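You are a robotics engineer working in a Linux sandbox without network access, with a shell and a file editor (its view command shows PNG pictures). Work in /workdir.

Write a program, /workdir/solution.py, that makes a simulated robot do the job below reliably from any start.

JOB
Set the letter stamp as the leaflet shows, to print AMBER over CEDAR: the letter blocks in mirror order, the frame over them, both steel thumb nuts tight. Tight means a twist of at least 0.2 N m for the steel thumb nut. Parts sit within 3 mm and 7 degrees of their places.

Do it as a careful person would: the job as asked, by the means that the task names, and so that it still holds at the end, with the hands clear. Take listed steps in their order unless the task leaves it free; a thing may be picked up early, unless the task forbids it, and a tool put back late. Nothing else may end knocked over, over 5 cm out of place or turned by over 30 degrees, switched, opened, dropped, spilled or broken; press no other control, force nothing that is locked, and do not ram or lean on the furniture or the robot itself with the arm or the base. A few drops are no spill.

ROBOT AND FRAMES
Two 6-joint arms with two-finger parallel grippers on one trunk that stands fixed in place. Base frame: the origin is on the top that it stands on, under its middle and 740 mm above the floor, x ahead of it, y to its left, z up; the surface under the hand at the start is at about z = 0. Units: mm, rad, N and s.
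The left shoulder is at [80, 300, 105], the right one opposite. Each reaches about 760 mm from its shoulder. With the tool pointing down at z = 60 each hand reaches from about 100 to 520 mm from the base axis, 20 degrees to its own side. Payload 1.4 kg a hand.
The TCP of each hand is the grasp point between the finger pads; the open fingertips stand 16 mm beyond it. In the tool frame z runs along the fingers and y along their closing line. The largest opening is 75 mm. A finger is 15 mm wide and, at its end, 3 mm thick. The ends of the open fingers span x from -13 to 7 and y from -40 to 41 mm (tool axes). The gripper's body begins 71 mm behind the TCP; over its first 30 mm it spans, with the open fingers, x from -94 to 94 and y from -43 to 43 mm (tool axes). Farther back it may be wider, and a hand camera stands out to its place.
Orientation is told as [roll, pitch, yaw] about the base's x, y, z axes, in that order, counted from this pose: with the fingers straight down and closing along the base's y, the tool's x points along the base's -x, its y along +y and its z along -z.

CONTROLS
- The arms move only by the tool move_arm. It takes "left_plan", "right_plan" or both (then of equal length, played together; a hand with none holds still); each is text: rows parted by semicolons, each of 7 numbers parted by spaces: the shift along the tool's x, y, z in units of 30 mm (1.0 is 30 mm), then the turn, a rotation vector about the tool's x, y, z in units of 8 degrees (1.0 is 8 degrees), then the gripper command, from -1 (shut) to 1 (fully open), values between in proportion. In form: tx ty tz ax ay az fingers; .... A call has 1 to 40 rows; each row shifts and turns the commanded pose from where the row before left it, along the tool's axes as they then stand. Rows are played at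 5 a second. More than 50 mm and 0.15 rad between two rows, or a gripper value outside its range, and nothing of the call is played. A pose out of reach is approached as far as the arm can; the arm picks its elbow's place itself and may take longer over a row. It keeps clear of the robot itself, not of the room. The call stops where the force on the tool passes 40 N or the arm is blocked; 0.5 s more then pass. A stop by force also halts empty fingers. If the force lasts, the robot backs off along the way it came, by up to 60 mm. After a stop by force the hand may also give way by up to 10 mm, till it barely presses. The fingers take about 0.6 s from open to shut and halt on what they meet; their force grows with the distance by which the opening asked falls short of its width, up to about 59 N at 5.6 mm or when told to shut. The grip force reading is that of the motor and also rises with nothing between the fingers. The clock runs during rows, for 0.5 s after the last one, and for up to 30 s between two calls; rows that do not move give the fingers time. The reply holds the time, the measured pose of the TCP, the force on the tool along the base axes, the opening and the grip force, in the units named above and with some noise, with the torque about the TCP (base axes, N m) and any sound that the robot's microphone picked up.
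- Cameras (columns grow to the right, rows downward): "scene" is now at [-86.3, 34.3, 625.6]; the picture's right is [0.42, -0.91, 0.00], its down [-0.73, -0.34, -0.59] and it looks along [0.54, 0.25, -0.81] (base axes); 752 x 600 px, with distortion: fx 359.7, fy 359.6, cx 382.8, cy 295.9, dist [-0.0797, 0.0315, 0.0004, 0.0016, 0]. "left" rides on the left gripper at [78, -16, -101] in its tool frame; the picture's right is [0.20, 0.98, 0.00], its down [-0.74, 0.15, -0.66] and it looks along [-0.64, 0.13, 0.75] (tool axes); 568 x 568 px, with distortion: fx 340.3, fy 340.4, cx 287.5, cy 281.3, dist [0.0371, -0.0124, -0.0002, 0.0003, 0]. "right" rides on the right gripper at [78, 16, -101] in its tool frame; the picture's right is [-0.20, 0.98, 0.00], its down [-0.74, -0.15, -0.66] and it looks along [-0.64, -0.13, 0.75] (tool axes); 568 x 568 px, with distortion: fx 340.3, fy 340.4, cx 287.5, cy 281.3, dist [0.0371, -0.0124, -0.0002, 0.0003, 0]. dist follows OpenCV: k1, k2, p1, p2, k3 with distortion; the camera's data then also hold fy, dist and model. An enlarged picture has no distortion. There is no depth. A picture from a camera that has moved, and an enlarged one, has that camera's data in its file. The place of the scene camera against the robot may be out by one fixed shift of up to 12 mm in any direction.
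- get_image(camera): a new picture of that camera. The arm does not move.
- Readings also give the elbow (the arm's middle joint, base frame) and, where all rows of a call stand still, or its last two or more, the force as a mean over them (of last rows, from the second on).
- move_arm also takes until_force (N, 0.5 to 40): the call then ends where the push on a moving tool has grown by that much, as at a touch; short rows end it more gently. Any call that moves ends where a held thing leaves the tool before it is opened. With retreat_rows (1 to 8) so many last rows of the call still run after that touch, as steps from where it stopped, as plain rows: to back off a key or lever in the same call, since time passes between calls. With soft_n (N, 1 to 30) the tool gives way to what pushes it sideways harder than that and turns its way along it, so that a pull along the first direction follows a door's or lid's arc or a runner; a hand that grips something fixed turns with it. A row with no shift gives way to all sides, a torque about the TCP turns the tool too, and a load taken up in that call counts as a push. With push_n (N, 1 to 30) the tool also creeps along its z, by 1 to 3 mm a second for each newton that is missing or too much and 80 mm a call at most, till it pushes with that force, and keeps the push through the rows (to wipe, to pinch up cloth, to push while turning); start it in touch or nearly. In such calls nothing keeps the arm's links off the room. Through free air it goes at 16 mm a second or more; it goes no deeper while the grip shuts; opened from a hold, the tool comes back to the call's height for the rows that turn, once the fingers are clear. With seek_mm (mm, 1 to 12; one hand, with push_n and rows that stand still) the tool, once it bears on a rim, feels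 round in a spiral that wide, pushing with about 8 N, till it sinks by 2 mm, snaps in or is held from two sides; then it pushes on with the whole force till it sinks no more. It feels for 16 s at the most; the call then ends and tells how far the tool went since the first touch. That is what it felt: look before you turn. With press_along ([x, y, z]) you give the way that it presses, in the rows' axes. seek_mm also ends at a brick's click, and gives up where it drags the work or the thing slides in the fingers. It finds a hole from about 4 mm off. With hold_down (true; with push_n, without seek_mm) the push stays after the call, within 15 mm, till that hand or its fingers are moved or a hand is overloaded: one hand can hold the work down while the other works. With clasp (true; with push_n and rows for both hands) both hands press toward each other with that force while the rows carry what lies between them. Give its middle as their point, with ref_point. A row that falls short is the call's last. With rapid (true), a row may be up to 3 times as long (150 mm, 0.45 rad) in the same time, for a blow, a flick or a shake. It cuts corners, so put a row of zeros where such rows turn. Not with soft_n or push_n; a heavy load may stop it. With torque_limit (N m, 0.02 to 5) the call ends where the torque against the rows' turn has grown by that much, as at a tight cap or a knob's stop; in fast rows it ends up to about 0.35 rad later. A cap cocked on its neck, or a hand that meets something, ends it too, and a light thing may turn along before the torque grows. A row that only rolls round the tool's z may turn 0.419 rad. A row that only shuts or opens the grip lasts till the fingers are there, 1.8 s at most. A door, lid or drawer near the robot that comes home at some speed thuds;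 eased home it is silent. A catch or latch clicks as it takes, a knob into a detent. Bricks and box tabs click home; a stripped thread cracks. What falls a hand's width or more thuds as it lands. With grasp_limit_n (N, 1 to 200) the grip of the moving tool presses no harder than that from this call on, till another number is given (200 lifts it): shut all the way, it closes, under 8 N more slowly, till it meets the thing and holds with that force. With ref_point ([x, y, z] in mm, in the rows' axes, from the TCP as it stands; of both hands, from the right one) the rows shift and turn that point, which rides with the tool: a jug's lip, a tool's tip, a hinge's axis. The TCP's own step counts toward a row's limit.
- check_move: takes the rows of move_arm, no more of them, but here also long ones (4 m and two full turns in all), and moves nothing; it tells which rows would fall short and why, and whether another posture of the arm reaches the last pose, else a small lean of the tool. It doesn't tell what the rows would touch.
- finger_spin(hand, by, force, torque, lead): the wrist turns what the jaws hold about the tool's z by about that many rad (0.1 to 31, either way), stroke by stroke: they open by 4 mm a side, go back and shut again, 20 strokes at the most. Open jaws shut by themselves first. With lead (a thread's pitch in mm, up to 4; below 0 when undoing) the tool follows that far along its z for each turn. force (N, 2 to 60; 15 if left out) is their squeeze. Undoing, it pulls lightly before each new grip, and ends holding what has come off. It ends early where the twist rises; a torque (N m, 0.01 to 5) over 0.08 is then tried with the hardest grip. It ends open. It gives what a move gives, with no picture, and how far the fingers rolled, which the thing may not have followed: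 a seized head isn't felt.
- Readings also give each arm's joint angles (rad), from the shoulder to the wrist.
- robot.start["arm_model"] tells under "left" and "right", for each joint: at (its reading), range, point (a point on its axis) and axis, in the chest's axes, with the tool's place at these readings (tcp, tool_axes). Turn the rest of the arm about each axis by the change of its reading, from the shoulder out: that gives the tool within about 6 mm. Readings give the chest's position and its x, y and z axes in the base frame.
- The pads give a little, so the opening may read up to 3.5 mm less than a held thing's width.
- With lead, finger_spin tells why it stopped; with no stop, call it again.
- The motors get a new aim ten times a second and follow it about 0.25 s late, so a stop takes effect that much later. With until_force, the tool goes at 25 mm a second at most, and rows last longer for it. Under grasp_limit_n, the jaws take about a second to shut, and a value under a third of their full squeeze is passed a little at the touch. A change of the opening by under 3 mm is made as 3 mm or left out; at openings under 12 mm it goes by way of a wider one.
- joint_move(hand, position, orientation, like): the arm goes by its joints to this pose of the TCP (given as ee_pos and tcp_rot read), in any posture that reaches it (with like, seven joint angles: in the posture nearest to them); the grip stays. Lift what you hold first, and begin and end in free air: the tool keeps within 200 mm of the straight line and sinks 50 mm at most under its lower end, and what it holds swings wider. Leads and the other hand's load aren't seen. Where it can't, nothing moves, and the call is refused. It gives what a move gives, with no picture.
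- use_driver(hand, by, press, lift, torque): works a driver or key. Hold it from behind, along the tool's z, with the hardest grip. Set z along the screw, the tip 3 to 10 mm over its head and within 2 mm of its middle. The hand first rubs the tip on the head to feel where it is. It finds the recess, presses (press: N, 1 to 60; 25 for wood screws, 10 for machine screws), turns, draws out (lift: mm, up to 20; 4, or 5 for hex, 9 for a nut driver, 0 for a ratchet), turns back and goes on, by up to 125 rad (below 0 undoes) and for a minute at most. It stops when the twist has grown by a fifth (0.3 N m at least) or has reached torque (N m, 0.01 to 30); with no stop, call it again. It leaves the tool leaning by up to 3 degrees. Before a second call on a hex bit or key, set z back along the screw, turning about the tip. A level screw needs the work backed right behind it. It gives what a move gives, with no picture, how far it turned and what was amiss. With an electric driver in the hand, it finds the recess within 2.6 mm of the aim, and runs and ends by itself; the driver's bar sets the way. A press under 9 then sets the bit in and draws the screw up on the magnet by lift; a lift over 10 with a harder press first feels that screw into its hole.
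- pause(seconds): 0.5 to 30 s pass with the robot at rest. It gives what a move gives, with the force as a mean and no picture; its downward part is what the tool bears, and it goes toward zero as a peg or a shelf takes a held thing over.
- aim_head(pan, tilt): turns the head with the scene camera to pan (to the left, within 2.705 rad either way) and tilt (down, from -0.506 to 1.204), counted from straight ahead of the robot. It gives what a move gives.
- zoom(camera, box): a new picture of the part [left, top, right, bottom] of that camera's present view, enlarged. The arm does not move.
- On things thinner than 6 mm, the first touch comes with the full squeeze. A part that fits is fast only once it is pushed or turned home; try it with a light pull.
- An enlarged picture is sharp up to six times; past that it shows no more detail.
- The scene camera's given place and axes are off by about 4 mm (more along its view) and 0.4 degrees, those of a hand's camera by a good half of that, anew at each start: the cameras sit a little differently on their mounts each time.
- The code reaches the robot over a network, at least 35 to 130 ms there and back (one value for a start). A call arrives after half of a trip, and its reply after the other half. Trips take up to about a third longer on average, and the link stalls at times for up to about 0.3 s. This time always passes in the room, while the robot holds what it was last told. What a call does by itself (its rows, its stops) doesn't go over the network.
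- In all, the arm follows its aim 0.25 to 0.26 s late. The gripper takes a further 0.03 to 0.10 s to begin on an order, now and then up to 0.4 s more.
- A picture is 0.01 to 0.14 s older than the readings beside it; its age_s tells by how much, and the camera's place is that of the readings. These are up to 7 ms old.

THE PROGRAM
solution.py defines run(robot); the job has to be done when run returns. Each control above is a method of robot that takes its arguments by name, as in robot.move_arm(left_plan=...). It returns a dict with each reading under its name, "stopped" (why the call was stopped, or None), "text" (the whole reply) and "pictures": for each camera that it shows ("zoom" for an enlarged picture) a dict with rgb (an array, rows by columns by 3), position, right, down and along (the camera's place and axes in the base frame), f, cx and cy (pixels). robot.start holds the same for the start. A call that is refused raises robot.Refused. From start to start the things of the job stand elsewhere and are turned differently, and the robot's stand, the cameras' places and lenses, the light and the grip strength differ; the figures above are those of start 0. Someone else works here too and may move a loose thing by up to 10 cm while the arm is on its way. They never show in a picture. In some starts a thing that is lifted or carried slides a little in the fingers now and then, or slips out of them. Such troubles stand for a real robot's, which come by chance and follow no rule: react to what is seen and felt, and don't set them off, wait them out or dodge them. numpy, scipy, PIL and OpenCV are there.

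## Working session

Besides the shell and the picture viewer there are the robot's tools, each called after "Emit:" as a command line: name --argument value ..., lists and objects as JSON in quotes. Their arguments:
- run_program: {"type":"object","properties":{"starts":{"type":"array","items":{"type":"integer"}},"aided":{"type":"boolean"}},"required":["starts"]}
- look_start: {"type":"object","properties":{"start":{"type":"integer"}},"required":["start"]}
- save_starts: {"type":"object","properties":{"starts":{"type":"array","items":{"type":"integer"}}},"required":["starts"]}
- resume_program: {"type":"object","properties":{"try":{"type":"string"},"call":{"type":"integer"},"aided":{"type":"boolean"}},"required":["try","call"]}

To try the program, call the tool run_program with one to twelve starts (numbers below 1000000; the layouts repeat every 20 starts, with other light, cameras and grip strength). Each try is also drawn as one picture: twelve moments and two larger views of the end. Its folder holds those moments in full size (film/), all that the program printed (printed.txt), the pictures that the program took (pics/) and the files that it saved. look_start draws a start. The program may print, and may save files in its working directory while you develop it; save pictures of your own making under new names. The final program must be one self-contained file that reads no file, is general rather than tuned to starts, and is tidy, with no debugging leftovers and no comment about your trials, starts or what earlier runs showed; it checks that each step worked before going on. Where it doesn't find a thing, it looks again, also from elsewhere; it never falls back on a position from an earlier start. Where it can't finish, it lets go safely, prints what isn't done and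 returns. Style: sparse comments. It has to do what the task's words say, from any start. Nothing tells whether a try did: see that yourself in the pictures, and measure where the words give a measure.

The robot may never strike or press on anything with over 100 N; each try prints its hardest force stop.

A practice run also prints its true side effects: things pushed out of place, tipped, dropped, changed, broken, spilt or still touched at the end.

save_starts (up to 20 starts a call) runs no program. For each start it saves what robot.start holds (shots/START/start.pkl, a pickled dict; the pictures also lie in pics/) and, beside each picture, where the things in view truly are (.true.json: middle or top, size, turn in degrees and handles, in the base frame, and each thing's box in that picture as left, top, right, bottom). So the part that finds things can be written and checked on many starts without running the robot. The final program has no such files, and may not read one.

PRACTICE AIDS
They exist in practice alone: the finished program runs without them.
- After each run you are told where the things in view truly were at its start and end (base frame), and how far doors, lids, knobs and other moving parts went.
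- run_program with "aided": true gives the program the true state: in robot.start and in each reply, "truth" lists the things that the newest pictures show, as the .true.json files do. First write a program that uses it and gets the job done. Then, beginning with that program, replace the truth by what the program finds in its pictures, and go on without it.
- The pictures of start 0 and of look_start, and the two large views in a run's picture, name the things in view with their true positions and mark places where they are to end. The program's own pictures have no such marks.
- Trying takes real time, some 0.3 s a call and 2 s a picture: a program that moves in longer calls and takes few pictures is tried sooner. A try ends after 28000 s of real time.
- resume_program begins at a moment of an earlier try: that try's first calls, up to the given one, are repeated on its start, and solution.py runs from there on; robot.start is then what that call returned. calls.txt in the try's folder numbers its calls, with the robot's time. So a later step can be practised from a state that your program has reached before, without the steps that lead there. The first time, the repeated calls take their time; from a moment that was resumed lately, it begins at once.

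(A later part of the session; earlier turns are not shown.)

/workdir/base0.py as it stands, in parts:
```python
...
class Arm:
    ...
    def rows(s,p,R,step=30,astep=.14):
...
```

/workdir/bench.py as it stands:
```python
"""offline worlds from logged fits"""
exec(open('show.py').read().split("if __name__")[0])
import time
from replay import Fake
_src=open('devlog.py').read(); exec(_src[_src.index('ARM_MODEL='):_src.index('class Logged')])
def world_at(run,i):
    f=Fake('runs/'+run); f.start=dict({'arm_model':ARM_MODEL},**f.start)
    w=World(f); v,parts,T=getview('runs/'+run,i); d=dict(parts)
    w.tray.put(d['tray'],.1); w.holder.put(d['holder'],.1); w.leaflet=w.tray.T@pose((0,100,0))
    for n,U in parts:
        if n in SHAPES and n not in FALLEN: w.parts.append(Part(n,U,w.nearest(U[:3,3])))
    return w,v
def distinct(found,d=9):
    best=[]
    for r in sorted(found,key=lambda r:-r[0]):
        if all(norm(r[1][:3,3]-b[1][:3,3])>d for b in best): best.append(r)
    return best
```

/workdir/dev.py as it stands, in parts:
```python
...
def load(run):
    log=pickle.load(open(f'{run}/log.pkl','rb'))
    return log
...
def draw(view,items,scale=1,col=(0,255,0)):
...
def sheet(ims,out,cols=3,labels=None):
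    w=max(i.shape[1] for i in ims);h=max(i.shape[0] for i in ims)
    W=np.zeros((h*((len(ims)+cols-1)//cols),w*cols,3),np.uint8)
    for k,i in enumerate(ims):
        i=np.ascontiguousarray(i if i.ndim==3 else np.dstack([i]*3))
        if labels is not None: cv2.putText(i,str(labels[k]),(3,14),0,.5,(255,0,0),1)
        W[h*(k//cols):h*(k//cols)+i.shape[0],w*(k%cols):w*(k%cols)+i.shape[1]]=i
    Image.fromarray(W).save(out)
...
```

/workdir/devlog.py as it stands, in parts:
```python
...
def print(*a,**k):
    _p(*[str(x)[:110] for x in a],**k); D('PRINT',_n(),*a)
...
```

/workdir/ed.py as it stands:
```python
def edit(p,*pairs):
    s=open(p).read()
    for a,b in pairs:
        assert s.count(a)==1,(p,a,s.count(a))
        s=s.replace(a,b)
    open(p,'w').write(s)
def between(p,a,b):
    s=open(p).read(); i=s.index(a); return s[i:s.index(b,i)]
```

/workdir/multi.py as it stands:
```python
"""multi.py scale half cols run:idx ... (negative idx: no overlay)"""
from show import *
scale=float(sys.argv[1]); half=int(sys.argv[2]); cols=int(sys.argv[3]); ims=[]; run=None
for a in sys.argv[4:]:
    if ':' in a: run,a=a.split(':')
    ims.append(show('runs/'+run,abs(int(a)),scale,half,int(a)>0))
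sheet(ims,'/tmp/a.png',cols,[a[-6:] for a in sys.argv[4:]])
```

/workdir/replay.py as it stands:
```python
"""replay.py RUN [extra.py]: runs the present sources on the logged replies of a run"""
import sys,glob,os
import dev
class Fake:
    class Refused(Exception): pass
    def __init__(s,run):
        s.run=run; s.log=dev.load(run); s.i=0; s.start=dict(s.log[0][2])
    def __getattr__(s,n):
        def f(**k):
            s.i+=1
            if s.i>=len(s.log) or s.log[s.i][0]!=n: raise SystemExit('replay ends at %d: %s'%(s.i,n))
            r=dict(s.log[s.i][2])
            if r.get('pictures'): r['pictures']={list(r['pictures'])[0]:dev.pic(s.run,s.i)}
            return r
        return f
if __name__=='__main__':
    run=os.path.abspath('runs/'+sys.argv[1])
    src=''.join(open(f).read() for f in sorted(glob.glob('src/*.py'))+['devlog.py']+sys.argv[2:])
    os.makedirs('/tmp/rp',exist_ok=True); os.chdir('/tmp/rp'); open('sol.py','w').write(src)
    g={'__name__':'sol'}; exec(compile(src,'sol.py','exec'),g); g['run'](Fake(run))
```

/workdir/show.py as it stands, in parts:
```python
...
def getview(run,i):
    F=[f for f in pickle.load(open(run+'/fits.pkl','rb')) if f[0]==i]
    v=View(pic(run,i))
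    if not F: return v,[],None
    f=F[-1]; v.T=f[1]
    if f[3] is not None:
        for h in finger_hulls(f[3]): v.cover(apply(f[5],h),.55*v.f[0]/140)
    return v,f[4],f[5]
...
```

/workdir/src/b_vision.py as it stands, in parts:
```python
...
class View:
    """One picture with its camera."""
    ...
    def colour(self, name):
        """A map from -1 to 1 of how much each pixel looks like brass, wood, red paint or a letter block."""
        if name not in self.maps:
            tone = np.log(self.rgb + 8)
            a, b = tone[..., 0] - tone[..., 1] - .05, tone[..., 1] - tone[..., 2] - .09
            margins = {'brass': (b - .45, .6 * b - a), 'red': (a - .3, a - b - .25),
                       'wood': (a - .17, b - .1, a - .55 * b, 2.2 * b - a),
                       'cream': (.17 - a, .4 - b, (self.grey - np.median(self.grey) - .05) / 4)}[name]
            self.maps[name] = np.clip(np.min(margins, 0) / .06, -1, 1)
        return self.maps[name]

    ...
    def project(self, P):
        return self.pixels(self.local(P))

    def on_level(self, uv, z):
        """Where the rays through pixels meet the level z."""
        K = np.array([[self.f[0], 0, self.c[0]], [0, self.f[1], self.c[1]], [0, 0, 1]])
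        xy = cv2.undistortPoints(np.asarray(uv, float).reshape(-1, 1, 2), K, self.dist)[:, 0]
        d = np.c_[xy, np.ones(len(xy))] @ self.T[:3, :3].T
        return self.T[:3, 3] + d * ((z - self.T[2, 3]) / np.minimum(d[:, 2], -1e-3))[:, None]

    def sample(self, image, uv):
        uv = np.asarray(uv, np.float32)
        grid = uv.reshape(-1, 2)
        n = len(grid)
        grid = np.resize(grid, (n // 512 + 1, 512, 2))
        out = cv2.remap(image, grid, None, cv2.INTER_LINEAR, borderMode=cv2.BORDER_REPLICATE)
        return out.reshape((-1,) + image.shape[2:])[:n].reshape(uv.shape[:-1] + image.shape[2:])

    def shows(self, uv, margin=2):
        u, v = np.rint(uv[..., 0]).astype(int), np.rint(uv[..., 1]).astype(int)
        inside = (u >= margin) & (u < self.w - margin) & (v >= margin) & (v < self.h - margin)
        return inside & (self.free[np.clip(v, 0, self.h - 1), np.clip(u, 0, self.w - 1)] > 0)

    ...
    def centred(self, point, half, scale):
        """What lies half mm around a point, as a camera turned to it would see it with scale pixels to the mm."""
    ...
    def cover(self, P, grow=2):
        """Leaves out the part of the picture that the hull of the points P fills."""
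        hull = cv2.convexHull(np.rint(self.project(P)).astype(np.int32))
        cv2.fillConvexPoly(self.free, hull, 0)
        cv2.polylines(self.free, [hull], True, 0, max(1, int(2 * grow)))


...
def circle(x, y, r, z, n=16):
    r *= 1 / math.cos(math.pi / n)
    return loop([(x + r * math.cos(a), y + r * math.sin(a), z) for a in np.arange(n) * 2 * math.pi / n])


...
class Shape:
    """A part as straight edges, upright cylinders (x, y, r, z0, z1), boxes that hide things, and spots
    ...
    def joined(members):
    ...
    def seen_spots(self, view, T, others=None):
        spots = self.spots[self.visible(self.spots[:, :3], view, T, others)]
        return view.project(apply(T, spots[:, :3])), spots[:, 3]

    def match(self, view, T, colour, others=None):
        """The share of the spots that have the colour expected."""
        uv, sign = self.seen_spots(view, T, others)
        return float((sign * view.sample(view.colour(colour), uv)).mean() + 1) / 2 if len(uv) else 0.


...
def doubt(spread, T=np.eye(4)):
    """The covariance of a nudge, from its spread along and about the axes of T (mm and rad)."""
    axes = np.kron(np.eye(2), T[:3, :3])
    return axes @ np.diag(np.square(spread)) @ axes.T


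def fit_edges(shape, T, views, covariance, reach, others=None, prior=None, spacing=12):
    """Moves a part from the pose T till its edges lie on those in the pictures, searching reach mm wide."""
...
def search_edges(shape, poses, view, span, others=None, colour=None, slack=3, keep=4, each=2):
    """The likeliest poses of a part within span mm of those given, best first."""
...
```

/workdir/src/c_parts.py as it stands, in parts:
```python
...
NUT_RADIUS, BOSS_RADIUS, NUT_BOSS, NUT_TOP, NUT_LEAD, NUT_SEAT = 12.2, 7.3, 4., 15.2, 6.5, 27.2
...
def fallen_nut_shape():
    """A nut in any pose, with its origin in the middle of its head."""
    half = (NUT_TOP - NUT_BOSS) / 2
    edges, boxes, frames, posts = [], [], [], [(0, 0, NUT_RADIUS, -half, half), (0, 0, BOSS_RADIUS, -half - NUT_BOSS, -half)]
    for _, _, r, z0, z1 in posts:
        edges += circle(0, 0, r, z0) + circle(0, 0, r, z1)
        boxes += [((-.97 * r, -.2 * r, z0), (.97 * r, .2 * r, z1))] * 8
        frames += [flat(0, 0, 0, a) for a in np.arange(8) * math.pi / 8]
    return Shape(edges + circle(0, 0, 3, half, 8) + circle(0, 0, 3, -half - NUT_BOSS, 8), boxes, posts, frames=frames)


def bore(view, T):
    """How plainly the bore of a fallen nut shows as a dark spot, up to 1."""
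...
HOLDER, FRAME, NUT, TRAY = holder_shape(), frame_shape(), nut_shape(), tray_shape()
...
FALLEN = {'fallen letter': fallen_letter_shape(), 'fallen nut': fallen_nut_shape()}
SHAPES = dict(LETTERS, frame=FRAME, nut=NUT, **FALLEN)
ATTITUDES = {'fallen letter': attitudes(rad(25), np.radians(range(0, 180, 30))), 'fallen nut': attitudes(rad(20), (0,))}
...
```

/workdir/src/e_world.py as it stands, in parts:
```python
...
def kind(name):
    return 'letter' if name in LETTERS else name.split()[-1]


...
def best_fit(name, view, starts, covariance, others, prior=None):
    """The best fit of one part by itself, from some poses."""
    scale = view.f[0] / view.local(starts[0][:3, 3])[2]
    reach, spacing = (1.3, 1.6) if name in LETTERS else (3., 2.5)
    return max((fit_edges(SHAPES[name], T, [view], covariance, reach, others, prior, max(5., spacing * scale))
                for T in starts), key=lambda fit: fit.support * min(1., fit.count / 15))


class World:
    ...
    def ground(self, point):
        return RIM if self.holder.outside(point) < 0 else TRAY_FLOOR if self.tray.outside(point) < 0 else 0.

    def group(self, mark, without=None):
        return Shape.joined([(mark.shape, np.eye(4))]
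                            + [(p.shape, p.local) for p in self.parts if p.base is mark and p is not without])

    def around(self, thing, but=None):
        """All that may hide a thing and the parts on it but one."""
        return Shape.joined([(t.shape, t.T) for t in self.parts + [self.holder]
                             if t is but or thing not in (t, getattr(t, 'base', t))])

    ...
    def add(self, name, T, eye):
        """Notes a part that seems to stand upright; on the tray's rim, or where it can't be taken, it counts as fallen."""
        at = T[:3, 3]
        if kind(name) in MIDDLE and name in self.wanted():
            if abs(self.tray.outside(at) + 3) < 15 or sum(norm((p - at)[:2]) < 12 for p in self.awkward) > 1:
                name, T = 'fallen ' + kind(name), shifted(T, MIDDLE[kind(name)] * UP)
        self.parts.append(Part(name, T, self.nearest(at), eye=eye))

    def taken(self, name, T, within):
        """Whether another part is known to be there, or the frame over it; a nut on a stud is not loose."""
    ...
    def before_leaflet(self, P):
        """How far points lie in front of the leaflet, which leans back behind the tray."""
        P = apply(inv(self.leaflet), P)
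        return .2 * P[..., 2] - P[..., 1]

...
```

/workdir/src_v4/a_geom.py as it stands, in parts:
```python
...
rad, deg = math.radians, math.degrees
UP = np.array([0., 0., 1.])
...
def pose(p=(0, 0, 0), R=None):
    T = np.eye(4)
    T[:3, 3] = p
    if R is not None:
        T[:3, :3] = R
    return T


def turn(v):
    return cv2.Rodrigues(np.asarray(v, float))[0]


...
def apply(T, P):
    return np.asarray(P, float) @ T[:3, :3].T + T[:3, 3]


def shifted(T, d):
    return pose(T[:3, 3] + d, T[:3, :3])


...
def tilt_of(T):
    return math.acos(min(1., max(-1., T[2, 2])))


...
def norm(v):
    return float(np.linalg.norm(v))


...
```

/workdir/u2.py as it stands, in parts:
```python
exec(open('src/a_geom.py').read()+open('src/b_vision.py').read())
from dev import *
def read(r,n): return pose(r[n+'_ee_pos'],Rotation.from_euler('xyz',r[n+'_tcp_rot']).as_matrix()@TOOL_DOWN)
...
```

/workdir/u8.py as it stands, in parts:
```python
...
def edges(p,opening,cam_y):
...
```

```bash
cd /workdir && cat > /tmp/e2.py <<'EOF'
from ed import *
edit('src/b_vision.py',
("""'cream': (.17 - a""","""'steel': (.24 - abs(a), .3 - abs(b)),
                       'cream': (.17 - a"""))
edit('src/c_parts.py',
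("""    return Shape(edges + circle(0, 0, 3, half, 8) + circle(0, 0, 3, -half - NUT_BOSS, 8), boxes, posts, frames=frames)
""","""    edges += circle(0, 0, 3, half, 8) + circle(0, 0, 3, -half - NUT_BOSS, 8)
    rings = ((5, half), (9.5, half), (NUT_RADIUS, 0), (9.5, -half), (5, -half - NUT_BOSS))
    return Shape(edges, boxes, posts, [(*p, 1) for r, z in rings for p, _ in circle(0, 0, r, z, 12)], frames)
"""))
EOF
PYTHONPATH=. python /tmp/e2.py && cat > /tmp/z3.py <<'EOF'
exec(open('bench.py').read())
def cands(w,name,view,middle,half,part=None):
    self=w
    shape, eye, others = FALLEN[name], view.T[:3, 3], self.around(part)
    near, colour = view.centred(middle, half + 20, 1.5), 'cream' if kind(name) == 'letter' else 'steel'
    for other in self.parts:
        if other is not part and other.name != 'frame':
            near.cover(apply(other.T, other.shape.edges.reshape(-1, 3)) * .8 + .2 * apply(other.T, (0, 0, 10)), 0)
    poses, covariance = [pose(middle, R) for R in ATTITUDES[name]], doubt((2, 2, .5, .2, .2, .2))
    found, tried = [], []
    for T in search_edges(shape, poses, near, half, None, colour, 2, 300, 4):
        ray = (T[:3, 3] - eye) / norm(T[:3, 3] - eye)
        T = shifted(T, ray * (self.ground(T[:3, 3]) - apply(T, shape.edges)[..., 2].min()) / ray[2])
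        if (sum(norm(T[:3, 3] - p) < 8 for p in tried) >= 7 or self.before_leaflet(T[:3, 3]) < 12 or self.taken(name, T, 9)): continue
        tried.append(T[:3, 3])
        anchor = T[:3, 3]
        fit = best_fit(name, view, [T], covariance, others, pose(anchor, T[:3, :3]))
        if fit.support > .62:
            fit = best_fit(name, view, [fit.T], covariance, others, pose(anchor, fit.T[:3, :3]))
        if fit.support>.68:
            uv=near.project(apply(fit.T,shape.spots[:,:3]))
            found.append((fit.support,fit.T,fit.count,shape.match(view,fit.T,colour,others),bore(view,fit.T) if colour=='steel' else 1,near.shows(uv).mean()))
    return found
jobs=[('030_start37',e,[e-2,e-1,e],[('nut',p,t)]) for e,p,t in ((12,(404,-219,12),180),(42,(404,-219,12),180),(50,(404,-219,12),180),(65,(404,-219,12),180),(101,(394,-147,19),90),(119,(394,-147,19),90),(133,(394,-147,19),90),(147,(394,-147,19),90))]
for run,ends in (('028_start7',(150,183,215)),('028_start13',(138,171,203)),('028_start20',(137,170,202)),('028_start28',(131,164,196))):
    txt=open('runs/%s/dev.txt'%run).read()
    truth=eval([l for l in txt.split('\n') if l.startswith('TRUTH')][0][6:])
    ends=[int(l.split()[1]) for l in txt.split('\n') if l.startswith('SURVEY')]
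    g=[int(l.split()[0][1:-1]) for l in txt.split('\n') if '] gather' in l]
    for k,e in enumerate(ends):
        first=e
        while first-1 in g: first-=1
        jobs.append((run,e,list(range(first,e+1 if k==0 else first+3)),[('nut' if 'nut' in n else 'letter',p,t) for n,p,y,t in truth]))
which=sys.argv[1]; out=[]
for run,e,tiles,truth in jobs:
    w,_=world_at(run,e)
    for i in tiles:
        v=getview('runs/'+run,i)[0]; middle=v.on_level((v.w/2,v.h/2),20)[0]
        out.append((run,e,i,truth,cands(w,'fallen '+which,v,middle,95)))
pickle.dump(out,open('/tmp/c_%s.pkl'%which,'wb'))
EOF
(time python /tmp/z3.py nut) 2>&1 | tail -4 & (time timeout 570 python /tmp/z3.py letter) 2>&1 | tail -4; wait
```

```text
real	6m15.611s
user	6m10.586s
sys	0m1.381s

real	7m16.436s
user	7m13.166s
sys	0m1.093s
```

```bash
cd /workdir && cat > /tmp/z4.py <<'EOF'
import sys,pickle,numpy as np,math
np.set_printoptions(precision=2,suppress=True,linewidth=200)
which=sys.argv[1]; out=pickle.load(open('/tmp/c_%s.pkl'%which,'rb'))
from collections import defaultdict
S=defaultdict(list); TR={}
for run,e,i,truth,c in out: S[run,e]+=[(*x,i) for x in c]; TR[run,e]=truth
score=eval(sys.argv[2]) if len(sys.argv)>2 else (lambda s,n,m,b,f:s+.4*m+.3*b+.1*min(1,n/45))
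for k,c in S.items():
    c.sort(key=lambda x:-score(x[0],*x[2:6])); best=[]
    for x in c:
        if all(np.linalg.norm(x[1][:2,3]-b[1][:2,3])>12 for b in best): best.append(x)
    tr=[t for t in TR[k] if t[0]==which]; line=''; ph=0; got=set()
    for x in best:
        d=[np.linalg.norm(x[1][:2,3]-t[1][:2]) for t in tr]; j=int(np.argmin(d)) if d and min(d)<14 else None
        tilt=math.degrees(math.acos(min(1,x[1][2,2])))
        if j is None:
            ph+=1
            if ph>1: continue
        else: got.add(j)
        line+=' | %s %.2f s%.2f n%d m%.2f b%.2f f%.2f t%.0f%s'%('PH' if j is None else 'ok',score(x[0],*x[2:6]),x[0],*x[2:6],tilt,'/%d'%tr[j][2] if j is not None else '@%d,%d'%tuple(x[1][:2,3]))
    print(k[0][4:],k[1],line,'MISS %s'%[tr[j][2] for j in range(len(tr)) if j not in got] if len(got)<len(tr) else '')
EOF
python /tmp/z4.py nut
```

```text
start37 12  | ok 1.54 s0.78 n108 m0.90 b1.00 f1.00 t178/180 | PH 1.47 s0.73 n58 m1.00 b0.80 f0.73 t84@170,-125 
start37 42  | PH 1.41 s0.69 n72 m0.96 b0.80 f0.87 t119@231,-134 MISS [180]
start37 50  | ok 1.57 s0.79 n77 m0.97 b1.00 f1.00 t17/180 | PH 1.52 s0.78 n74 m1.00 b0.80 f0.80 t89@181,-129 
start37 65  | ok 1.60 s0.85 n107 m0.89 b1.00 f1.00 t178/180 | PH 1.48 s0.74 n56 m1.00 b0.80 f0.77 t77@184,-131 
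start37 101  | PH 1.51 s0.77 n60 m1.00 b0.80 f0.73 t90@181,-129 | ok 1.45 s0.75 n72 m0.91 b0.80 f1.00 t75/90 
start37 119  | ok 1.46 s0.75 n72 m0.91 b0.80 f1.00 t62/90 | PH 1.44 s0.70 n72 m1.00 b0.80 f0.80 t89@182,-126 
start37 133  | PH 1.51 s0.77 n75 m1.00 b0.80 f0.80 t92@185,-128 | ok 1.40 s0.70 n76 m0.86 b0.85 f1.00 t90/90 
start37 147  | PH 1.52 s0.78 n76 m1.00 b0.80 f0.80 t93@183,-127 | ok 1.42 s0.72 n71 m0.91 b0.80 f1.00 t45/90 
start7 150  | PH 1.64 s0.90 n78 m1.00 b0.80 f1.00 t136@419,-544 
start7 183  | PH 1.54 s0.82 n81 m0.94 b0.80 f1.00 t77@315,-4 
start7 215  | PH 1.50 s0.76 n42 m1.00 b0.80 f1.00 t124@439,45 
start13 138  | PH 1.63 s0.89 n77 m1.00 b0.80 f1.00 t136@418,-547 
start13 171  | PH 1.56 s0.82 n44 m1.00 b0.80 f1.00 t127@440,64 
start13 203  | PH 1.57 s0.88 n77 m0.88 b0.80 f0.65 t82@298,9 
start20 137  | PH 1.57 s0.83 n74 m1.00 b0.80 f1.00 t88@355,521 
start20 170  | PH 1.52 s0.80 n78 m0.97 b0.80 f0.88 t136@337,41 
start20 202  | PH 1.50 s0.77 n40 m1.00 b0.80 f1.00 t123@455,79 
start28 131  | ok 1.73 s0.96 n78 m0.93 b1.00 f1.00 t37/39 | PH 1.64 s0.90 n95 m1.00 b0.80 f1.00 t44@420,548 
start28 164  | ok 1.74 s0.96 n80 m0.94 b1.00 f1.00 t37/39 | PH 1.50 s0.84 n58 m0.79 b0.80 f1.00 t58@453,283 
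start28 196  | ok 1.74 s0.96 n78 m0.93 b1.00 f1.00 t39/39 | PH 1.56 s0.85 n75 m0.94 b0.80 f0.63 t62@272,197 
```

```bash
cd /workdir && cat > /tmp/z5.py <<'EOF'
exec(open('bench.py').read())
shape=FALLEN['fallen nut']; ims=[]
for run,e,i,p in (('030_start37',101,99,(394,-147,18.4)),('030_start37',133,131,(394,-147,18.4)),('030_start37',222,222,(385,-147,18.4)),('030_start37',224,224,(385,-147,18.4))):
    v,parts,_=getview('runs/'+run,i)
    p=np.array(p); eye=v.T[:3,3]
    near=v.centred(p,50,1.5)
    res=[]
    for T in search_edges(shape,[pose(p,turn(a*UP)@turn((0,math.pi/2,0))) for a in np.arange(0,6.28,.2)],near,25,None,'steel',2,30,1):
        ray=(T[:3,3]-eye)/norm(T[:3,3]-eye)
        T=shifted(T,ray*(6.2-apply(T,shape.edges)[...,2].min())/ray[2])
        cov=doubt((2,2,.5,.03,.03,.2))
        f=best_fit('fallen nut',v,[T],cov,None,pose(T[:3,3],T[:3,:3]))
        f=best_fit('fallen nut',v,[f.T],cov,None,pose(T[:3,3],f.T[:3,:3]))
        res.append((f.support,f.count,round(deg(tilt_of(T))),round(deg(tilt_of(f.T))),f.T,len(res)))
    res.sort(key=lambda r:-r[0])
    for r in res[:3]: print('%.2f'%r[0],r[1:4],r[4][:3,3],r[4][:3,2],r[5],bore(v,r[4]))
    for r in res[:1]:
        c=v.centred(r[4][:3,3],22,9); c.rgb*=1.2
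        ims.append(draw(c,[(shape,r[4],None)]))
sheet(ims,'/tmp/a.png',2)
EOF
python /tmp/z5.py
```

```text
0.86 (93, 90, 92) [ 391.04 -146.98   18.65] [ 0.48 -0.88 -0.03] 27 0.8163390755653381
0.86 (93, 90, 92) [ 391.03 -147.02   18.59] [ 0.48 -0.88 -0.03] 18 0.81270831823349
0.85 (93, 90, 91) [ 391.08 -147.02   18.6 ] [ 0.48 -0.88 -0.02] 29 0.818074107170105
0.83 (87, 90, 89) [ 394.55 -147.46   18.65] [ 0.47 -0.88  0.01] 8 0.5740588307380676
0.82 (87, 90, 89) [ 394.61 -147.45   18.61] [ 0.47 -0.88  0.01] 15 0.5790084004402161
0.81 (87, 90, 90) [ 394.6  -147.34   18.61] [ 0.47 -0.88  0.  ] 28 0.5545616149902344
0.96 (64, 90, 95) [ 394.02 -146.75   18.66] [ 0.51 -0.85 -0.08] 8 0.8
0.96 (64, 88, 94) [ 394.01 -146.81   18.81] [ 0.52 -0.85 -0.07] 1 0.8
0.96 (64, 89, 94) [ 394.15 -146.69   18.73] [ 0.52 -0.85 -0.08] 0 0.8
0.76 (75, 91, 89) [ 394.96 -147.35   18.93] [-0.8  -0.6   0.01] 4 0.0
0.76 (76, 93, 93) [ 395.6  -146.82   18.81] [-0.82 -0.58 -0.06] 12 0.0
0.76 (75, 92, 90) [ 395.   -147.36   18.95] [-0.8  -0.6   0.01] 9 0.0
```

View /tmp/a.png

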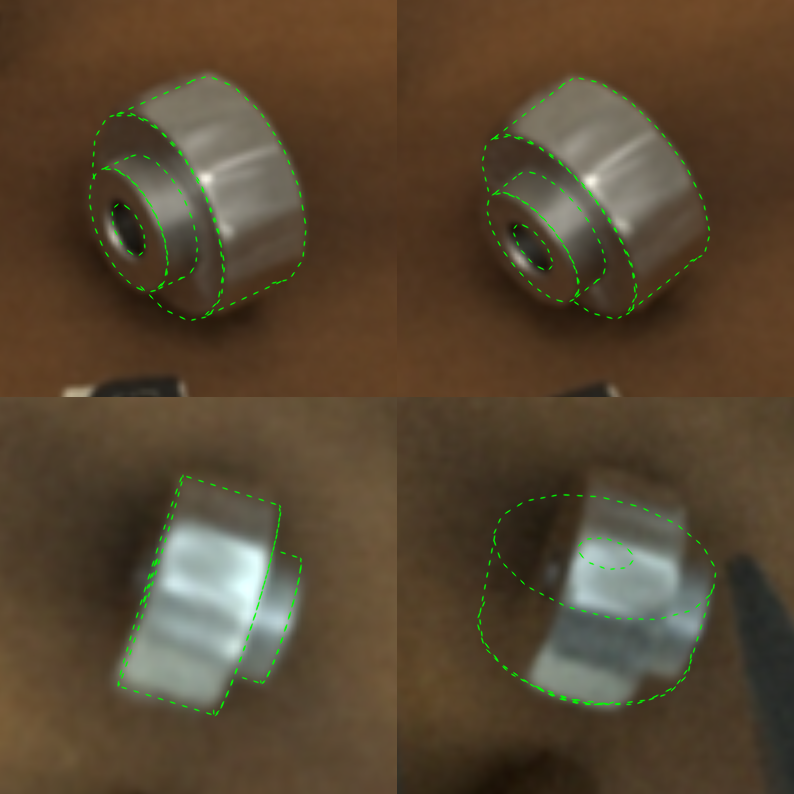

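```bash
cd /workdir && python /tmp/z4.py letter "lambda s,n,m,b,f:s+.4*m+.1*min(1,n/45)" | sed 's/ b1.00//g; s/ f1.00//g'
```

```text
start37 12  | PH 1.18 s0.73 n44 m0.89 f0.94 t78@170,-124 
start37 42  | PH 1.12 s0.70 n42 m0.82 f0.72 t137@186,-135 
start37 50  | PH 1.19 s0.78 n40 m0.79 f0.72 t149@182,-133 
start37 65  | PH 1.22 s0.81 n53 m0.78 f0.50 t67@187,-133 
start37 101  | PH 1.17 s0.81 n49 m0.64 f0.72 t117@179,-129 
start37 119  | PH 1.13 s0.78 n62 m0.62 t46@381,-142 
start37 133  | PH 1.21 s0.81 n43 m0.77 f0.97 t149@188,-128 
start37 147  | PH 1.16 s0.80 n47 m0.66 f0.89 t80@182,-128 
start7 150  | ok 1.45 s0.96 n58 m0.97 t136/135 | PH 1.39 s0.98 n60 m0.75 t90@340,-55 | ok 1.37 s0.94 n55 m0.82 t83/79 | ok 1.35 s0.93 n61 m0.80 t78/74 | ok 1.11 s0.76 n58 m0.62 t101/79 | ok 1.08 s0.70 n43 m0.70 f0.72 t29/90 
start7 183  | ok 1.45 s0.96 n58 m0.97 t135/135 | ok 1.38 s0.97 n54 m0.78 t83/79 | PH 1.36 s0.97 n60 m0.74 t90@340,-54 | ok 1.35 s0.91 n62 m0.85 t78/74 | ok 1.07 s0.74 n54 m0.58 t102/79 MISS [90]
start7 215  | ok 1.42 s0.93 n60 m0.97 t135/135 | ok 1.37 s0.95 n58 m0.82 t84/79 | PH 1.37 s0.95 n60 m0.80 t91@339,-56 | ok 1.29 s0.86 n60 m0.83 t78/74 | ok 1.08 s0.69 n58 m0.72 t17/79 MISS [90]
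start13 138  | PH 1.44 s0.98 n60 m0.91 t90@334,-87 | ok 1.13 s0.82 n43 m0.53 f0.75 t113/30 MISS [90]
start13 171  | PH 1.44 s0.97 n60 m0.92 t90@334,-87 | ok 1.13 s0.82 n43 m0.53 f0.89 t46/30 MISS [90]
start13 203  | PH 1.43 s0.97 n60 m0.91 t91@334,-88 | ok 1.12 s0.81 n51 m0.53 t115/30 MISS [90]
start20 137  | ok 1.44 s0.94 n54 m1.00 t95/90 | ok 1.42 s0.99 n60 m0.82 f0.94 t30/25 | ok 1.39 s0.98 n57 m0.78 t101/100 | ok 1.39 s0.94 n53 m0.88 f0.97 t99/100 | ok 1.29 s0.87 n45 m0.79 t80/90 | PH 1.26 s0.96 n24 m0.60 t8@236,124 | ok 1.00 s0.68 n53 m0.54 f0.75 t29/25 
start20 170  | ok 1.43 s0.93 n57 m1.00 t96/90 | ok 1.39 s0.95 n54 m0.87 f0.97 t99/100 | ok 1.38 s0.98 n56 m0.75 t100/100 | ok 1.38 s0.92 n55 m0.89 t34/25 | ok 1.29 s0.88 n46 m0.77 t82/90 | PH 1.18 s0.78 n22 m0.88 t83@472,56 
start20 202  | ok 1.44 s0.94 n55 m1.00 t95/90 | ok 1.41 s0.99 n60 m0.79 f0.86 t30/25 | ok 1.39 s0.99 n53 m0.77 t99/100 | ok 1.39 s1.00 n58 m0.72 t101/100 | ok 1.28 s0.85 n48 m0.80 t79/90 | PH 1.11 s0.73 n34 m0.76 t50@468,72 
start28 131  | ok 1.43 s0.96 n57 m0.92 f0.83 t26/23 | ok 1.34 s0.97 n58 m0.65 f0.81 t26/24 | PH 1.33 s0.87 n26 m0.98 t27@389,167 | ok 1.17 s0.83 n54 m0.60 f0.72 t59/23 | ok 1.12 s0.77 n55 m0.63 f0.53 t6/24 
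start28 164  | ok 1.32 s0.98 n57 m0.61 f0.78 t28/24 | PH 1.27 s0.84 n26 m0.92 t86@426,133 | ok 1.06 s0.70 n34 m0.70 f0.56 t50/23 
start28 196  | ok 1.41 s0.98 n62 m0.82 f0.83 t27/23 | ok 1.32 s0.98 n62 m0.61 f0.81 t27/24 | PH 1.19 s0.77 n28 m0.90 t93@427,133 | ok 1.06 s0.75 n61 m0.53 f0.89 t84/23 
```

```bash
cd /workdir && cat > /tmp/z6.py <<'EOF'
exec(open('bench.py').read())
out=pickle.load(open('/tmp/c_nut.pkl','rb'))
from collections import defaultdict
S=defaultdict(list); TR={}
for run,e,i,truth,c in out: S[run,e]+=[(x[0]+.4*x[3],x[1],i) for x in c]; TR[run,e]=truth
name='fallen nut'; shape=FALLEN[name]; res=[]
def chance(view,T,others):
    R=view.T[:3,:3]
    return np.mean([best_fit(name,view,[shifted(T,R@(a,b,0))],doubt([.01]*3+[1e-4]*3),others).support for a,b in ((2,1),(-1,2),(-2,-1),(1,-2))])
for k,c in list(S.items())[int(sys.argv[1])::2]:
    w,_=world_at(*k); others=w.around(None); line=''
    tr=[t for t in TR[k] if t[0]=='nut']
    for _,T0,i in distinct(c,12)[:4]:
        view=getview('runs/'+k[0],i)[0]; eye=view.T[:3,3]; found=[]; t=time.time()
        for R in ATTITUDES[name]:
            T=pose(T0[:3,3],R); ray=(T[:3,3]-eye)/norm(T[:3,3]-eye)
            T=shifted(T,ray*(w.ground(T[:3,3])-apply(T,shape.edges)[...,2].min())/ray[2])
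            cov=doubt((2,2,.5,.2,.2,.2))
            f=best_fit(name,view,[T],cov,others)
            if f.support>.55: f=best_fit(name,view,[f.T],cov,others)
            if f.support>.66: found.append((f.support,f.T,f.count,shape.match(view,f.T,'steel',others),bore(view,f.T),chance(view,f.T,others)))
        true=tr[0][2] if tr and norm(T0[:2,3]-tr[0][1][:2])<14 else None
        res.append((k,i,true,found))
pickle.dump(res,open('/tmp/d%s.pkl'%sys.argv[1],'wb'))
EOF
(time python /tmp/z6.py 0) 2>&1 | tail -4 & python /tmp/z6.py 1; wait
cat > /tmp/z7.py <<'EOF'
import sys,pickle,numpy as np,math
res=pickle.load(open('/tmp/d0.pkl','rb'))+pickle.load(open('/tmp/d1.pkl','rb'))
score=eval(sys.argv[1]); rows=[]
for k,i,true,found in res:
    if found:
        x=max(found,key=lambda x:score(x[0],*x[2:]))
        rows.append((score(x[0],*x[2:]),'%s %d %s s%.2f n%d m%.2f b%.2f c%.2f t%.0f/%s @%d,%d'%(k[0][4:],i,'PH' if true is None else 'ok',x[0],*x[2:],math.degrees(math.acos(min(1,x[1][2,2]))),true,*x[1][:2,3])))
rows.sort(reverse=True); ph=0
for s,l in rows:
    ph+='PH' in l
    if ph<=8 or 'ok' in l: print('%.2f'%s,l)
EOF
python /tmp/z7.py "lambda s,n,m,b,c:s-.7*c+.4*m+.2*b+.002*n"
```

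```text
real	2m25.655s
user	2m24.415s
sys	0m0.444s
1.42 start20 117 PH s1.00 n27 m0.99 b0.80 c0.27 t47/None @480,159
1.41 start7 128 PH s1.00 n25 m0.99 b0.80 c0.28 t48/None @440,102
1.40 start28 116 PH s0.92 n69 m1.00 b0.80 c0.30 t135/None @420,548
1.39 start28 109 ok s0.97 n78 m0.94 b1.00 c0.44 t37/39 @379,37
1.36 start28 139 ok s0.96 n80 m0.94 b1.00 c0.48 t37/39 @377,37
1.36 start7 136 PH s0.85 n78 m1.00 b0.80 c0.30 t78/None @38,6
1.35 start28 171 ok s0.97 n78 m0.95 b1.00 c0.50 t39/39 @378,37
1.35 start7 149 PH s0.82 n89 m1.00 b0.80 c0.29 t114/None @507,-477
1.35 start20 129 PH s0.90 n70 m1.00 b0.80 c0.35 t88/None @353,519
1.31 start7 189 PH s0.85 n30 m0.98 b0.80 c0.21 t48/None @442,46
1.30 start13 117 PH s0.91 n30 m1.00 b0.80 c0.33 t57/None @287,0
1.30 start37 64 ok s0.84 n106 m0.89 b1.00 c0.44 t178/180 @404,-219
1.28 start37 49 ok s0.85 n108 m0.86 b1.00 c0.47 t177/180 @401,-218
1.23 start37 11 ok s0.79 n108 m0.88 b1.00 c0.47 t178/180 @392,-213
1.19 start37 146 ok s0.89 n97 m0.69 b1.00 c0.53 t92/90 @391,-146
1.19 start37 64 ok s0.74 n101 m0.90 b1.00 c0.45 t172/180 @402,-219
1.19 start37 118 ok s0.87 n98 m0.68 b1.00 c0.50 t93/90 @390,-145
1.15 start37 100 ok s0.81 n76 m0.89 b0.80 c0.46 t46/90 @388,-145
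1.13 start37 132 ok s0.86 n94 m0.72 b0.89 c0.54 t93/90 @393,-146
```

```bash
cd /workdir && python /tmp/z7.py "lambda s,n,m,b,c:(s-.3*c+.2*m+.3*b+.002*n)*(n>55)"
```

```text
1.48 start28 109 ok s0.97 n78 m0.94 b1.00 c0.44 t37/39 @379,37
1.47 start28 139 ok s0.96 n80 m0.94 b1.00 c0.48 t37/39 @377,37
1.46 start28 171 ok s0.97 n78 m0.95 b1.00 c0.50 t39/39 @378,37
1.42 start28 116 PH s0.93 n75 m1.00 b0.80 c0.34 t136/None @420,548
1.40 start37 64 ok s0.84 n107 m0.89 b1.00 c0.45 t178/180 @407,-220
1.40 start37 49 ok s0.85 n108 m0.86 b1.00 c0.47 t177/180 @401,-218
1.39 start20 129 PH s0.90 n89 m1.00 b0.80 c0.41 t89/None @353,519
1.37 start37 146 ok s0.89 n97 m0.69 b1.00 c0.53 t92/90 @391,-146
1.37 start13 132 PH s0.91 n83 m1.00 b0.80 c0.51 t137/None @419,-549
1.36 start28 170 PH s0.97 n62 m0.51 b0.80 c0.26 t131/None @414,179
1.36 start7 136 PH s0.85 n78 m1.00 b0.80 c0.30 t78/None @38,6
1.35 start37 118 ok s0.87 n98 m0.68 b1.00 c0.50 t93/90 @390,-145
1.35 start7 149 PH s0.82 n89 m1.00 b0.80 c0.29 t114/None @507,-477
1.34 start37 11 ok s0.79 n108 m0.88 b1.00 c0.47 t178/180 @392,-213
1.34 start7 147 PH s0.90 n78 m1.00 b0.80 c0.52 t136/None @418,-544
1.33 start13 117 PH s0.93 n59 m0.91 b0.80 c0.43 t124/None @288,0
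1.30 start37 132 ok s0.83 n92 m0.73 b1.00 c0.54 t92/90 @393,-146
1.29 start37 64 ok s0.74 n101 m0.90 b1.00 c0.45 t172/180 @402,-219
1.24 start37 100 ok s0.81 n76 m0.89 b0.80 c0.46 t46/90 @388,-145
```

```bash
cd /workdir && python multi.py .8 0 3 030_start37:53 121 179 67 222 238
```

```text
(no output)
```

View /tmp/a.png

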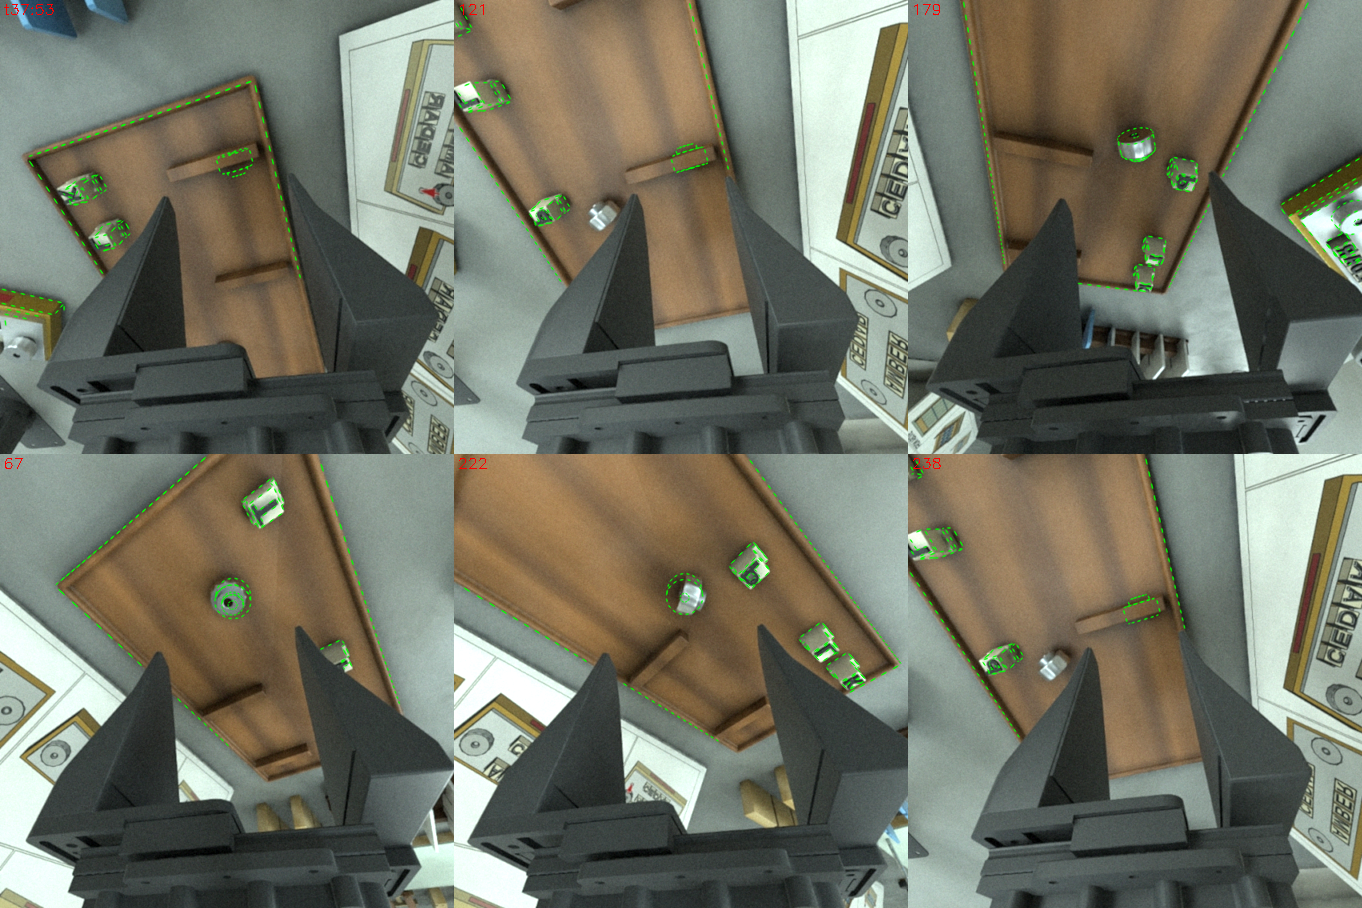

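```bash
cd /workdir && cat > /tmp/z8.py <<'EOF'
exec(open('bench.py').read())
for i in (53,121,179,67,222,238):
    w,v=world_at('030_start37',i); m=w.tray
    shape,others=w.group(m),w.around(m)
    f=fit_edges(shape,m.T,[v],doubt([3,3,3,.02,.02,.02]),4.5,others,m.T)
    uv,sign=shape.seen_spots(v,f.T,others); c=v.sample(v.colour('wood'),uv)
    t=np.log(v.sample(v.rgb,uv[sign>0])+8)
    print(i,round(f.support,2),f.count,round(shape.match(v,f.T,'wood',others),2),c[sign>0].mean().round(2),c[sign<0].mean().round(2),np.median(t[:,0]-t[:,1]-.05).round(2),np.median(t[:,1]-t[:,2]-.09).round(2))
EOF
python /tmp/z8.py
```

```text
53 0.79 121 0.49 -0.78 -1.0 0.11 0.15
121 0.84 102 0.41 -0.77 -1.0 0.12 0.16
179 0.87 144 0.53 -0.48 -1.0 0.14 0.21
67 0.98 131 0.66 -0.05 -1.0 0.17 0.26
222 0.86 177 0.65 -0.11 -0.98 0.17 0.27
238 0.81 97 0.39 -0.76 -1.0 0.12 0.16
```

```bash
cd /workdir && cat > /tmp/z9.py <<'EOF'
exec(open('bench.py').read())
import glob,os
for run in sorted(os.listdir('runs')):
    if run<'024' or run>'028': continue
    F=pickle.load(open('runs/%s/fits.pkl'%run,'rb')); log=load('runs/'+run); acc={}
    for f in F[::4]:
        k=log[f[0]][1].get('camera')
        if len(acc.get(k,[]))>11 or (k!='scene' and f[2]!='wide'): continue
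        v,parts,T=getview('runs/'+run,f[0]); d=dict(parts); row=[]
        oth=Shape.joined([(SHAPES[n],U) for n,U in parts if n in SHAPES])
        for shape,U in ((TRAY,d['tray']),(HOLDER,d['holder'])):
            uv,sign=shape.seen_spots(v,U,oth)
            t=np.log(v.sample(v.rgb,uv[sign>0])+8) if (sign>0).sum()>8 else np.full((1,3),np.nan)
            row+=[np.median(t[:,0]-t[:,1]-.05),np.median(t[:,1]-t[:,2]-.09)]
        if k!='scene':
            t=np.log(v.rgb[440:540,150:400].reshape(-1,3)+8); row+=[np.median(t[:,0]-t[:,1]),np.median(t[:,1]-t[:,2])]
        acc.setdefault(k,[]).append(row)
    import warnings; warnings.simplefilter('ignore')
    print(run[4:],*['%s %s'%(k[0],' '.join('%5.2f'%x for x in np.nanmedian(acc[k],0))) for k in sorted(acc)],sep=' | ')
EOF
python /tmp/z9.py
```

```text
start26 | l  0.28  0.24  0.18  0.69  0.03  0.02 | s  0.23  0.28  0.14  0.76
start27 | l  0.28  0.20  0.20  0.69  0.02 -0.03 | s  0.30  0.25  0.20  0.71
start28 | l  0.28  0.31  0.19  0.76  0.01  0.04 | s  0.31  0.34   nan   nan
start29 | l  0.31  0.26  0.18  0.71  0.07  0.05 | r  0.31  0.28   nan   nan  0.08  0.08 | s  0.27  0.26  0.16  0.70
start30 | l  0.26  0.17  0.02  0.03  0.01 -0.02 | r  0.22  0.19  0.10  0.61 -0.02 -0.00 | s  0.27  0.26  0.13  0.62
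start31 | l  0.28  0.28  0.22  0.76  0.05  0.09 | r  0.31  0.33 -0.05  0.29  0.05  0.08 | s  0.31  0.33  0.26  0.87
start31 | l  0.29  0.29  0.19  0.74  0.04  0.07 | r  0.30  0.31  0.21  0.74  0.07  0.11 | s  0.31  0.33  0.26  0.87
start32 | l  0.28  0.28  0.13  0.31  0.07  0.14 | r  0.32  0.33   nan   nan  0.07  0.13 | s  0.33  0.37  0.20  0.79
start33 | l  0.24  0.25  0.18  0.80 -0.02  0.02 | r  0.27  0.30  0.16  0.74 -0.01  0.01 | s  0.28  0.29  0.19  0.79
start34 | l  0.27  0.28  0.20  0.81  0.03  0.08 | r  0.28  0.28   nan   nan  0.04  0.09 | s  0.28  0.33  0.20  0.82
start35 | l  0.36  0.36  0.28  0.88  0.10  0.13 | r  0.31  0.35  0.21  0.80  0.07  0.14 | s  0.41  0.41   nan   nan
start36 | l  0.32  0.28  0.21  0.73  0.07  0.06 | r  0.31  0.28  0.22  0.73  0.07  0.09 | s  0.31  0.34  0.21  0.78
start37 | l   nan   nan  0.22  0.78  0.05  0.08 | r  0.13  0.21  0.06  0.69 -0.10  0.03 | s  0.31  0.37  0.20  0.81
start38 | l  0.26  0.22  0.18  0.73  0.03  0.06 | r  0.32  0.38  0.22  0.83  0.05  0.13 | s  0.26  0.27  0.12  0.57
```

Emit:
save_starts --starts '[1000,1001,1002,1003,1004,1005,1006,1007,1008,1009,1010,1011,1012,1013,1014,1015,1016,1017,1018,1019]'

```text
shots/1000: start.pkl, pics/000_scene.true.json, pics/000_right.true.json, pics/000_left.true.json
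shots/1001: start.pkl, pics/000_scene.true.json, pics/000_right.true.json, pics/000_left.true.json
shots/1002: start.pkl, pics/000_scene.true.json, pics/000_right.true.json, pics/000_left.true.json
shots/1003: start.pkl, pics/000_scene.true.json, pics/000_right.true.json, pics/000_left.true.json
shots/1004: start.pkl, pics/000_scene.true.json, pics/000_right.true.json, pics/000_left.true.json
shots/1005: start.pkl, pics/000_scene.true.json, pics/000_right.true.json, pics/000_left.true.json
shots/1006: start.pkl, pics/000_scene.true.json, pics/000_right.true.json, pics/000_left.true.json
shots/1007: start.pkl, pics/000_scene.true.json, pics/000_right.true.json, pics/000_left.true.json
shots/1008: start.pkl, pics/000_scene.true.json, pics/000_right.true.json, pics/000_left.true.json
shots/1009: start.pkl, pics/000_scene.true.json, pics/000_right.true.json, pics/000_left.true.json
shots/1010: start.pkl, pics/000_scene.true.json, pics/000_right.true.json, pics/000_left.true.json
shots/1011: start.pkl, pics/000_scene.true.json, pics/000_right.true.json, pics/000_left.true.json
shots/1012: start.pkl, pics/000_scene.true.json, pics/000_right.true.json, pics/000_left.true.json
shots/1013: start.pkl, pics/000_scene.true.json, pics/000_right.true.json, pics/000_left.true.json
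shots/1014: start.pkl, pics/000_scene.true.json, pics/000_right.true.json, pics/000_left.true.json
shots/1015: start.pkl, pics/000_scene.true.json, pics/000_right.true.json, pics/000_left.true.json
shots/1016: start.pkl, pics/000_scene.true.json, pics/000_right.true.json, pics/000_left.true.json
shots/1017: start.pkl, pics/000_scene.true.json, pics/000_right.true.json, pics/000_left.true.json
shots/1018: start.pkl, pics/000_scene.true.json, pics/000_right.true.json, pics/000_left.true.json
shots/1019: start.pkl, pics/000_scene.true.json, pics/000_right.true.json, pics/000_left.true.json
```

Emit:
save_starts --starts '[1020,1021,1022,1023,1024,1025,1026,1027,1028,1029,1030,1031,1032,1033,1034,1035,1036,1037,1038,1039]'

```text
shots/1020: start.pkl, pics/000_scene.true.json, pics/000_right.true.json, pics/000_left.true.json
shots/1021: start.pkl, pics/000_scene.true.json, pics/000_right.true.json, pics/000_left.true.json
shots/1022: start.pkl, pics/000_scene.true.json, pics/000_right.true.json, pics/000_left.true.json
shots/1023: start.pkl, pics/000_scene.true.json, pics/000_right.true.json, pics/000_left.true.json
shots/1024: start.pkl, pics/000_scene.true.json, pics/000_right.true.json, pics/000_left.true.json
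shots/1025: start.pkl, pics/000_scene.true.json, pics/000_right.true.json, pics/000_left.true.json
shots/1026: start.pkl, pics/000_scene.true.json, pics/000_right.true.json, pics/000_left.true.json
shots/1027: start.pkl, pics/000_scene.true.json, pics/000_right.true.json, pics/000_left.true.json
shots/1028: start.pkl, pics/000_scene.true.json, pics/000_right.true.json, pics/000_left.true.json
shots/1029: start.pkl, pics/000_scene.true.json, pics/000_right.true.json, pics/000_left.true.json
shots/1030: start.pkl, pics/000_scene.true.json, pics/000_right.true.json, pics/000_left.true.json
shots/1031: start.pkl, pics/000_scene.true.json, pics/000_right.true.json, pics/000_left.true.json
shots/1032: start.pkl, pics/000_scene.true.json, pics/000_right.true.json, pics/000_left.true.json
shots/1033: start.pkl, pics/000_scene.true.json, pics/000_right.true.json, pics/000_left.true.json
shots/1034: start.pkl, pics/000_scene.true.json, pics/000_right.true.json, pics/000_left.true.json
shots/1035: start.pkl, pics/000_scene.true.json, pics/000_right.true.json, pics/000_left.true.json
shots/1036: start.pkl, pics/000_scene.true.json, pics/000_right.true.json, pics/000_left.true.json
shots/1037: start.pkl, pics/000_scene.true.json, pics/000_right.true.json, pics/000_left.true.json
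shots/1038: start.pkl, pics/000_scene.true.json, pics/000_right.true.json, pics/000_left.true.json
shots/1039: start.pkl, pics/000_scene.true.json, pics/000_right.true.json, pics/000_left.true.json
```

```bash
cd /workdir && ls shots | tr '\n' ' '; ls shots/0 shots/0/pics; python - <<'EOF'
import json
t=json.load(open('/workdir/shots/0/pics/000_scene.true.json'))
t=t if isinstance(t,list) else t
print(type(t)); 
for x in (t if isinstance(t,list) else list(t.values())[0])[:30]: print(str(x)[:170])
EOF
```

```text
0 1 10 1000 1001 1002 1003 1004 1005 1006 1007 1008 1009 1010 1011 1012 1013 1014 1015 1016 1017 1018 1019 1020 1021 1022 1023 1024 1025 1026 1027 1028 1029 1030 1031 1032 1033 1034 1035 1036 1037 1038 1039 11 12 13 14 15 16 17 18 19 2 3 4 5 6 7 8 9 shots/0:
pics
start.pkl

shots/0/pics:
000_left.json
000_left.png
000_left.true.json
000_right.json
000_right.png
000_right.true.json
000_scene.json
000_scene.png
000_scene.true.json
<class 'dict'>Traceback (most recent call last):
  File "<stdin>", line 5, in <module>
TypeError: 'float' object is not subscriptable
```

```bash
cd /workdir && cat > /tmp/z10.py <<'EOF'
exec(open('bench.py').read())
import os
ims=[];rows=[]
for s in sorted(os.listdir('shots'),key=int):
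    st=pickle.load(open('shots/%s/start.pkl'%s,'rb'))
    v=View(st['pictures']['scene'])
    if int(s)>=1000 and len(ims)<20: ims.append(cv2.resize(st['pictures']['scene']['rgb'],None,fx=.4,fy=.4,interpolation=cv2.INTER_AREA))
sheet(ims,'/tmp/a.png',5)
t=json.load(open('shots/0/pics/000_scene.true.json')); print(t.keys()); print(str([x for k in t if isinstance(t[k],list) for x in t[k]][:3])[:700])
EOF
python /tmp/z10.py
```

```text
dict_keys(['time_s', 'things'])
[{'name': 'brass letter holder', 'centre': [258.0, 111.0, 21.0], 'size': [164.0, 72.0, 41.0], 'yaw': -88.0, 'tilt': 0, 'foot_top_z': [0.0, 41.0], 'box': [372, 304, 464, 366]}, {'name': 'letter a', 'centre': [396.0, 174.0, 19.0], 'size': [13.0, 20.0, 26.0], 'yaw': -91.0, 'tilt': 0, 'foot_top_z': [6.0, 33.0], 'box': [410, 266, 419, 280]}, {'name': 'letter a', 'centre': [395.0, 132.0, 19.0], 'size': [13.0, 20.0, 26.0], 'yaw': -91.0, 'tilt': 0, 'foot_top_z': [6.0, 33.0], 'box': [428, 273, 437, 286]}]
```

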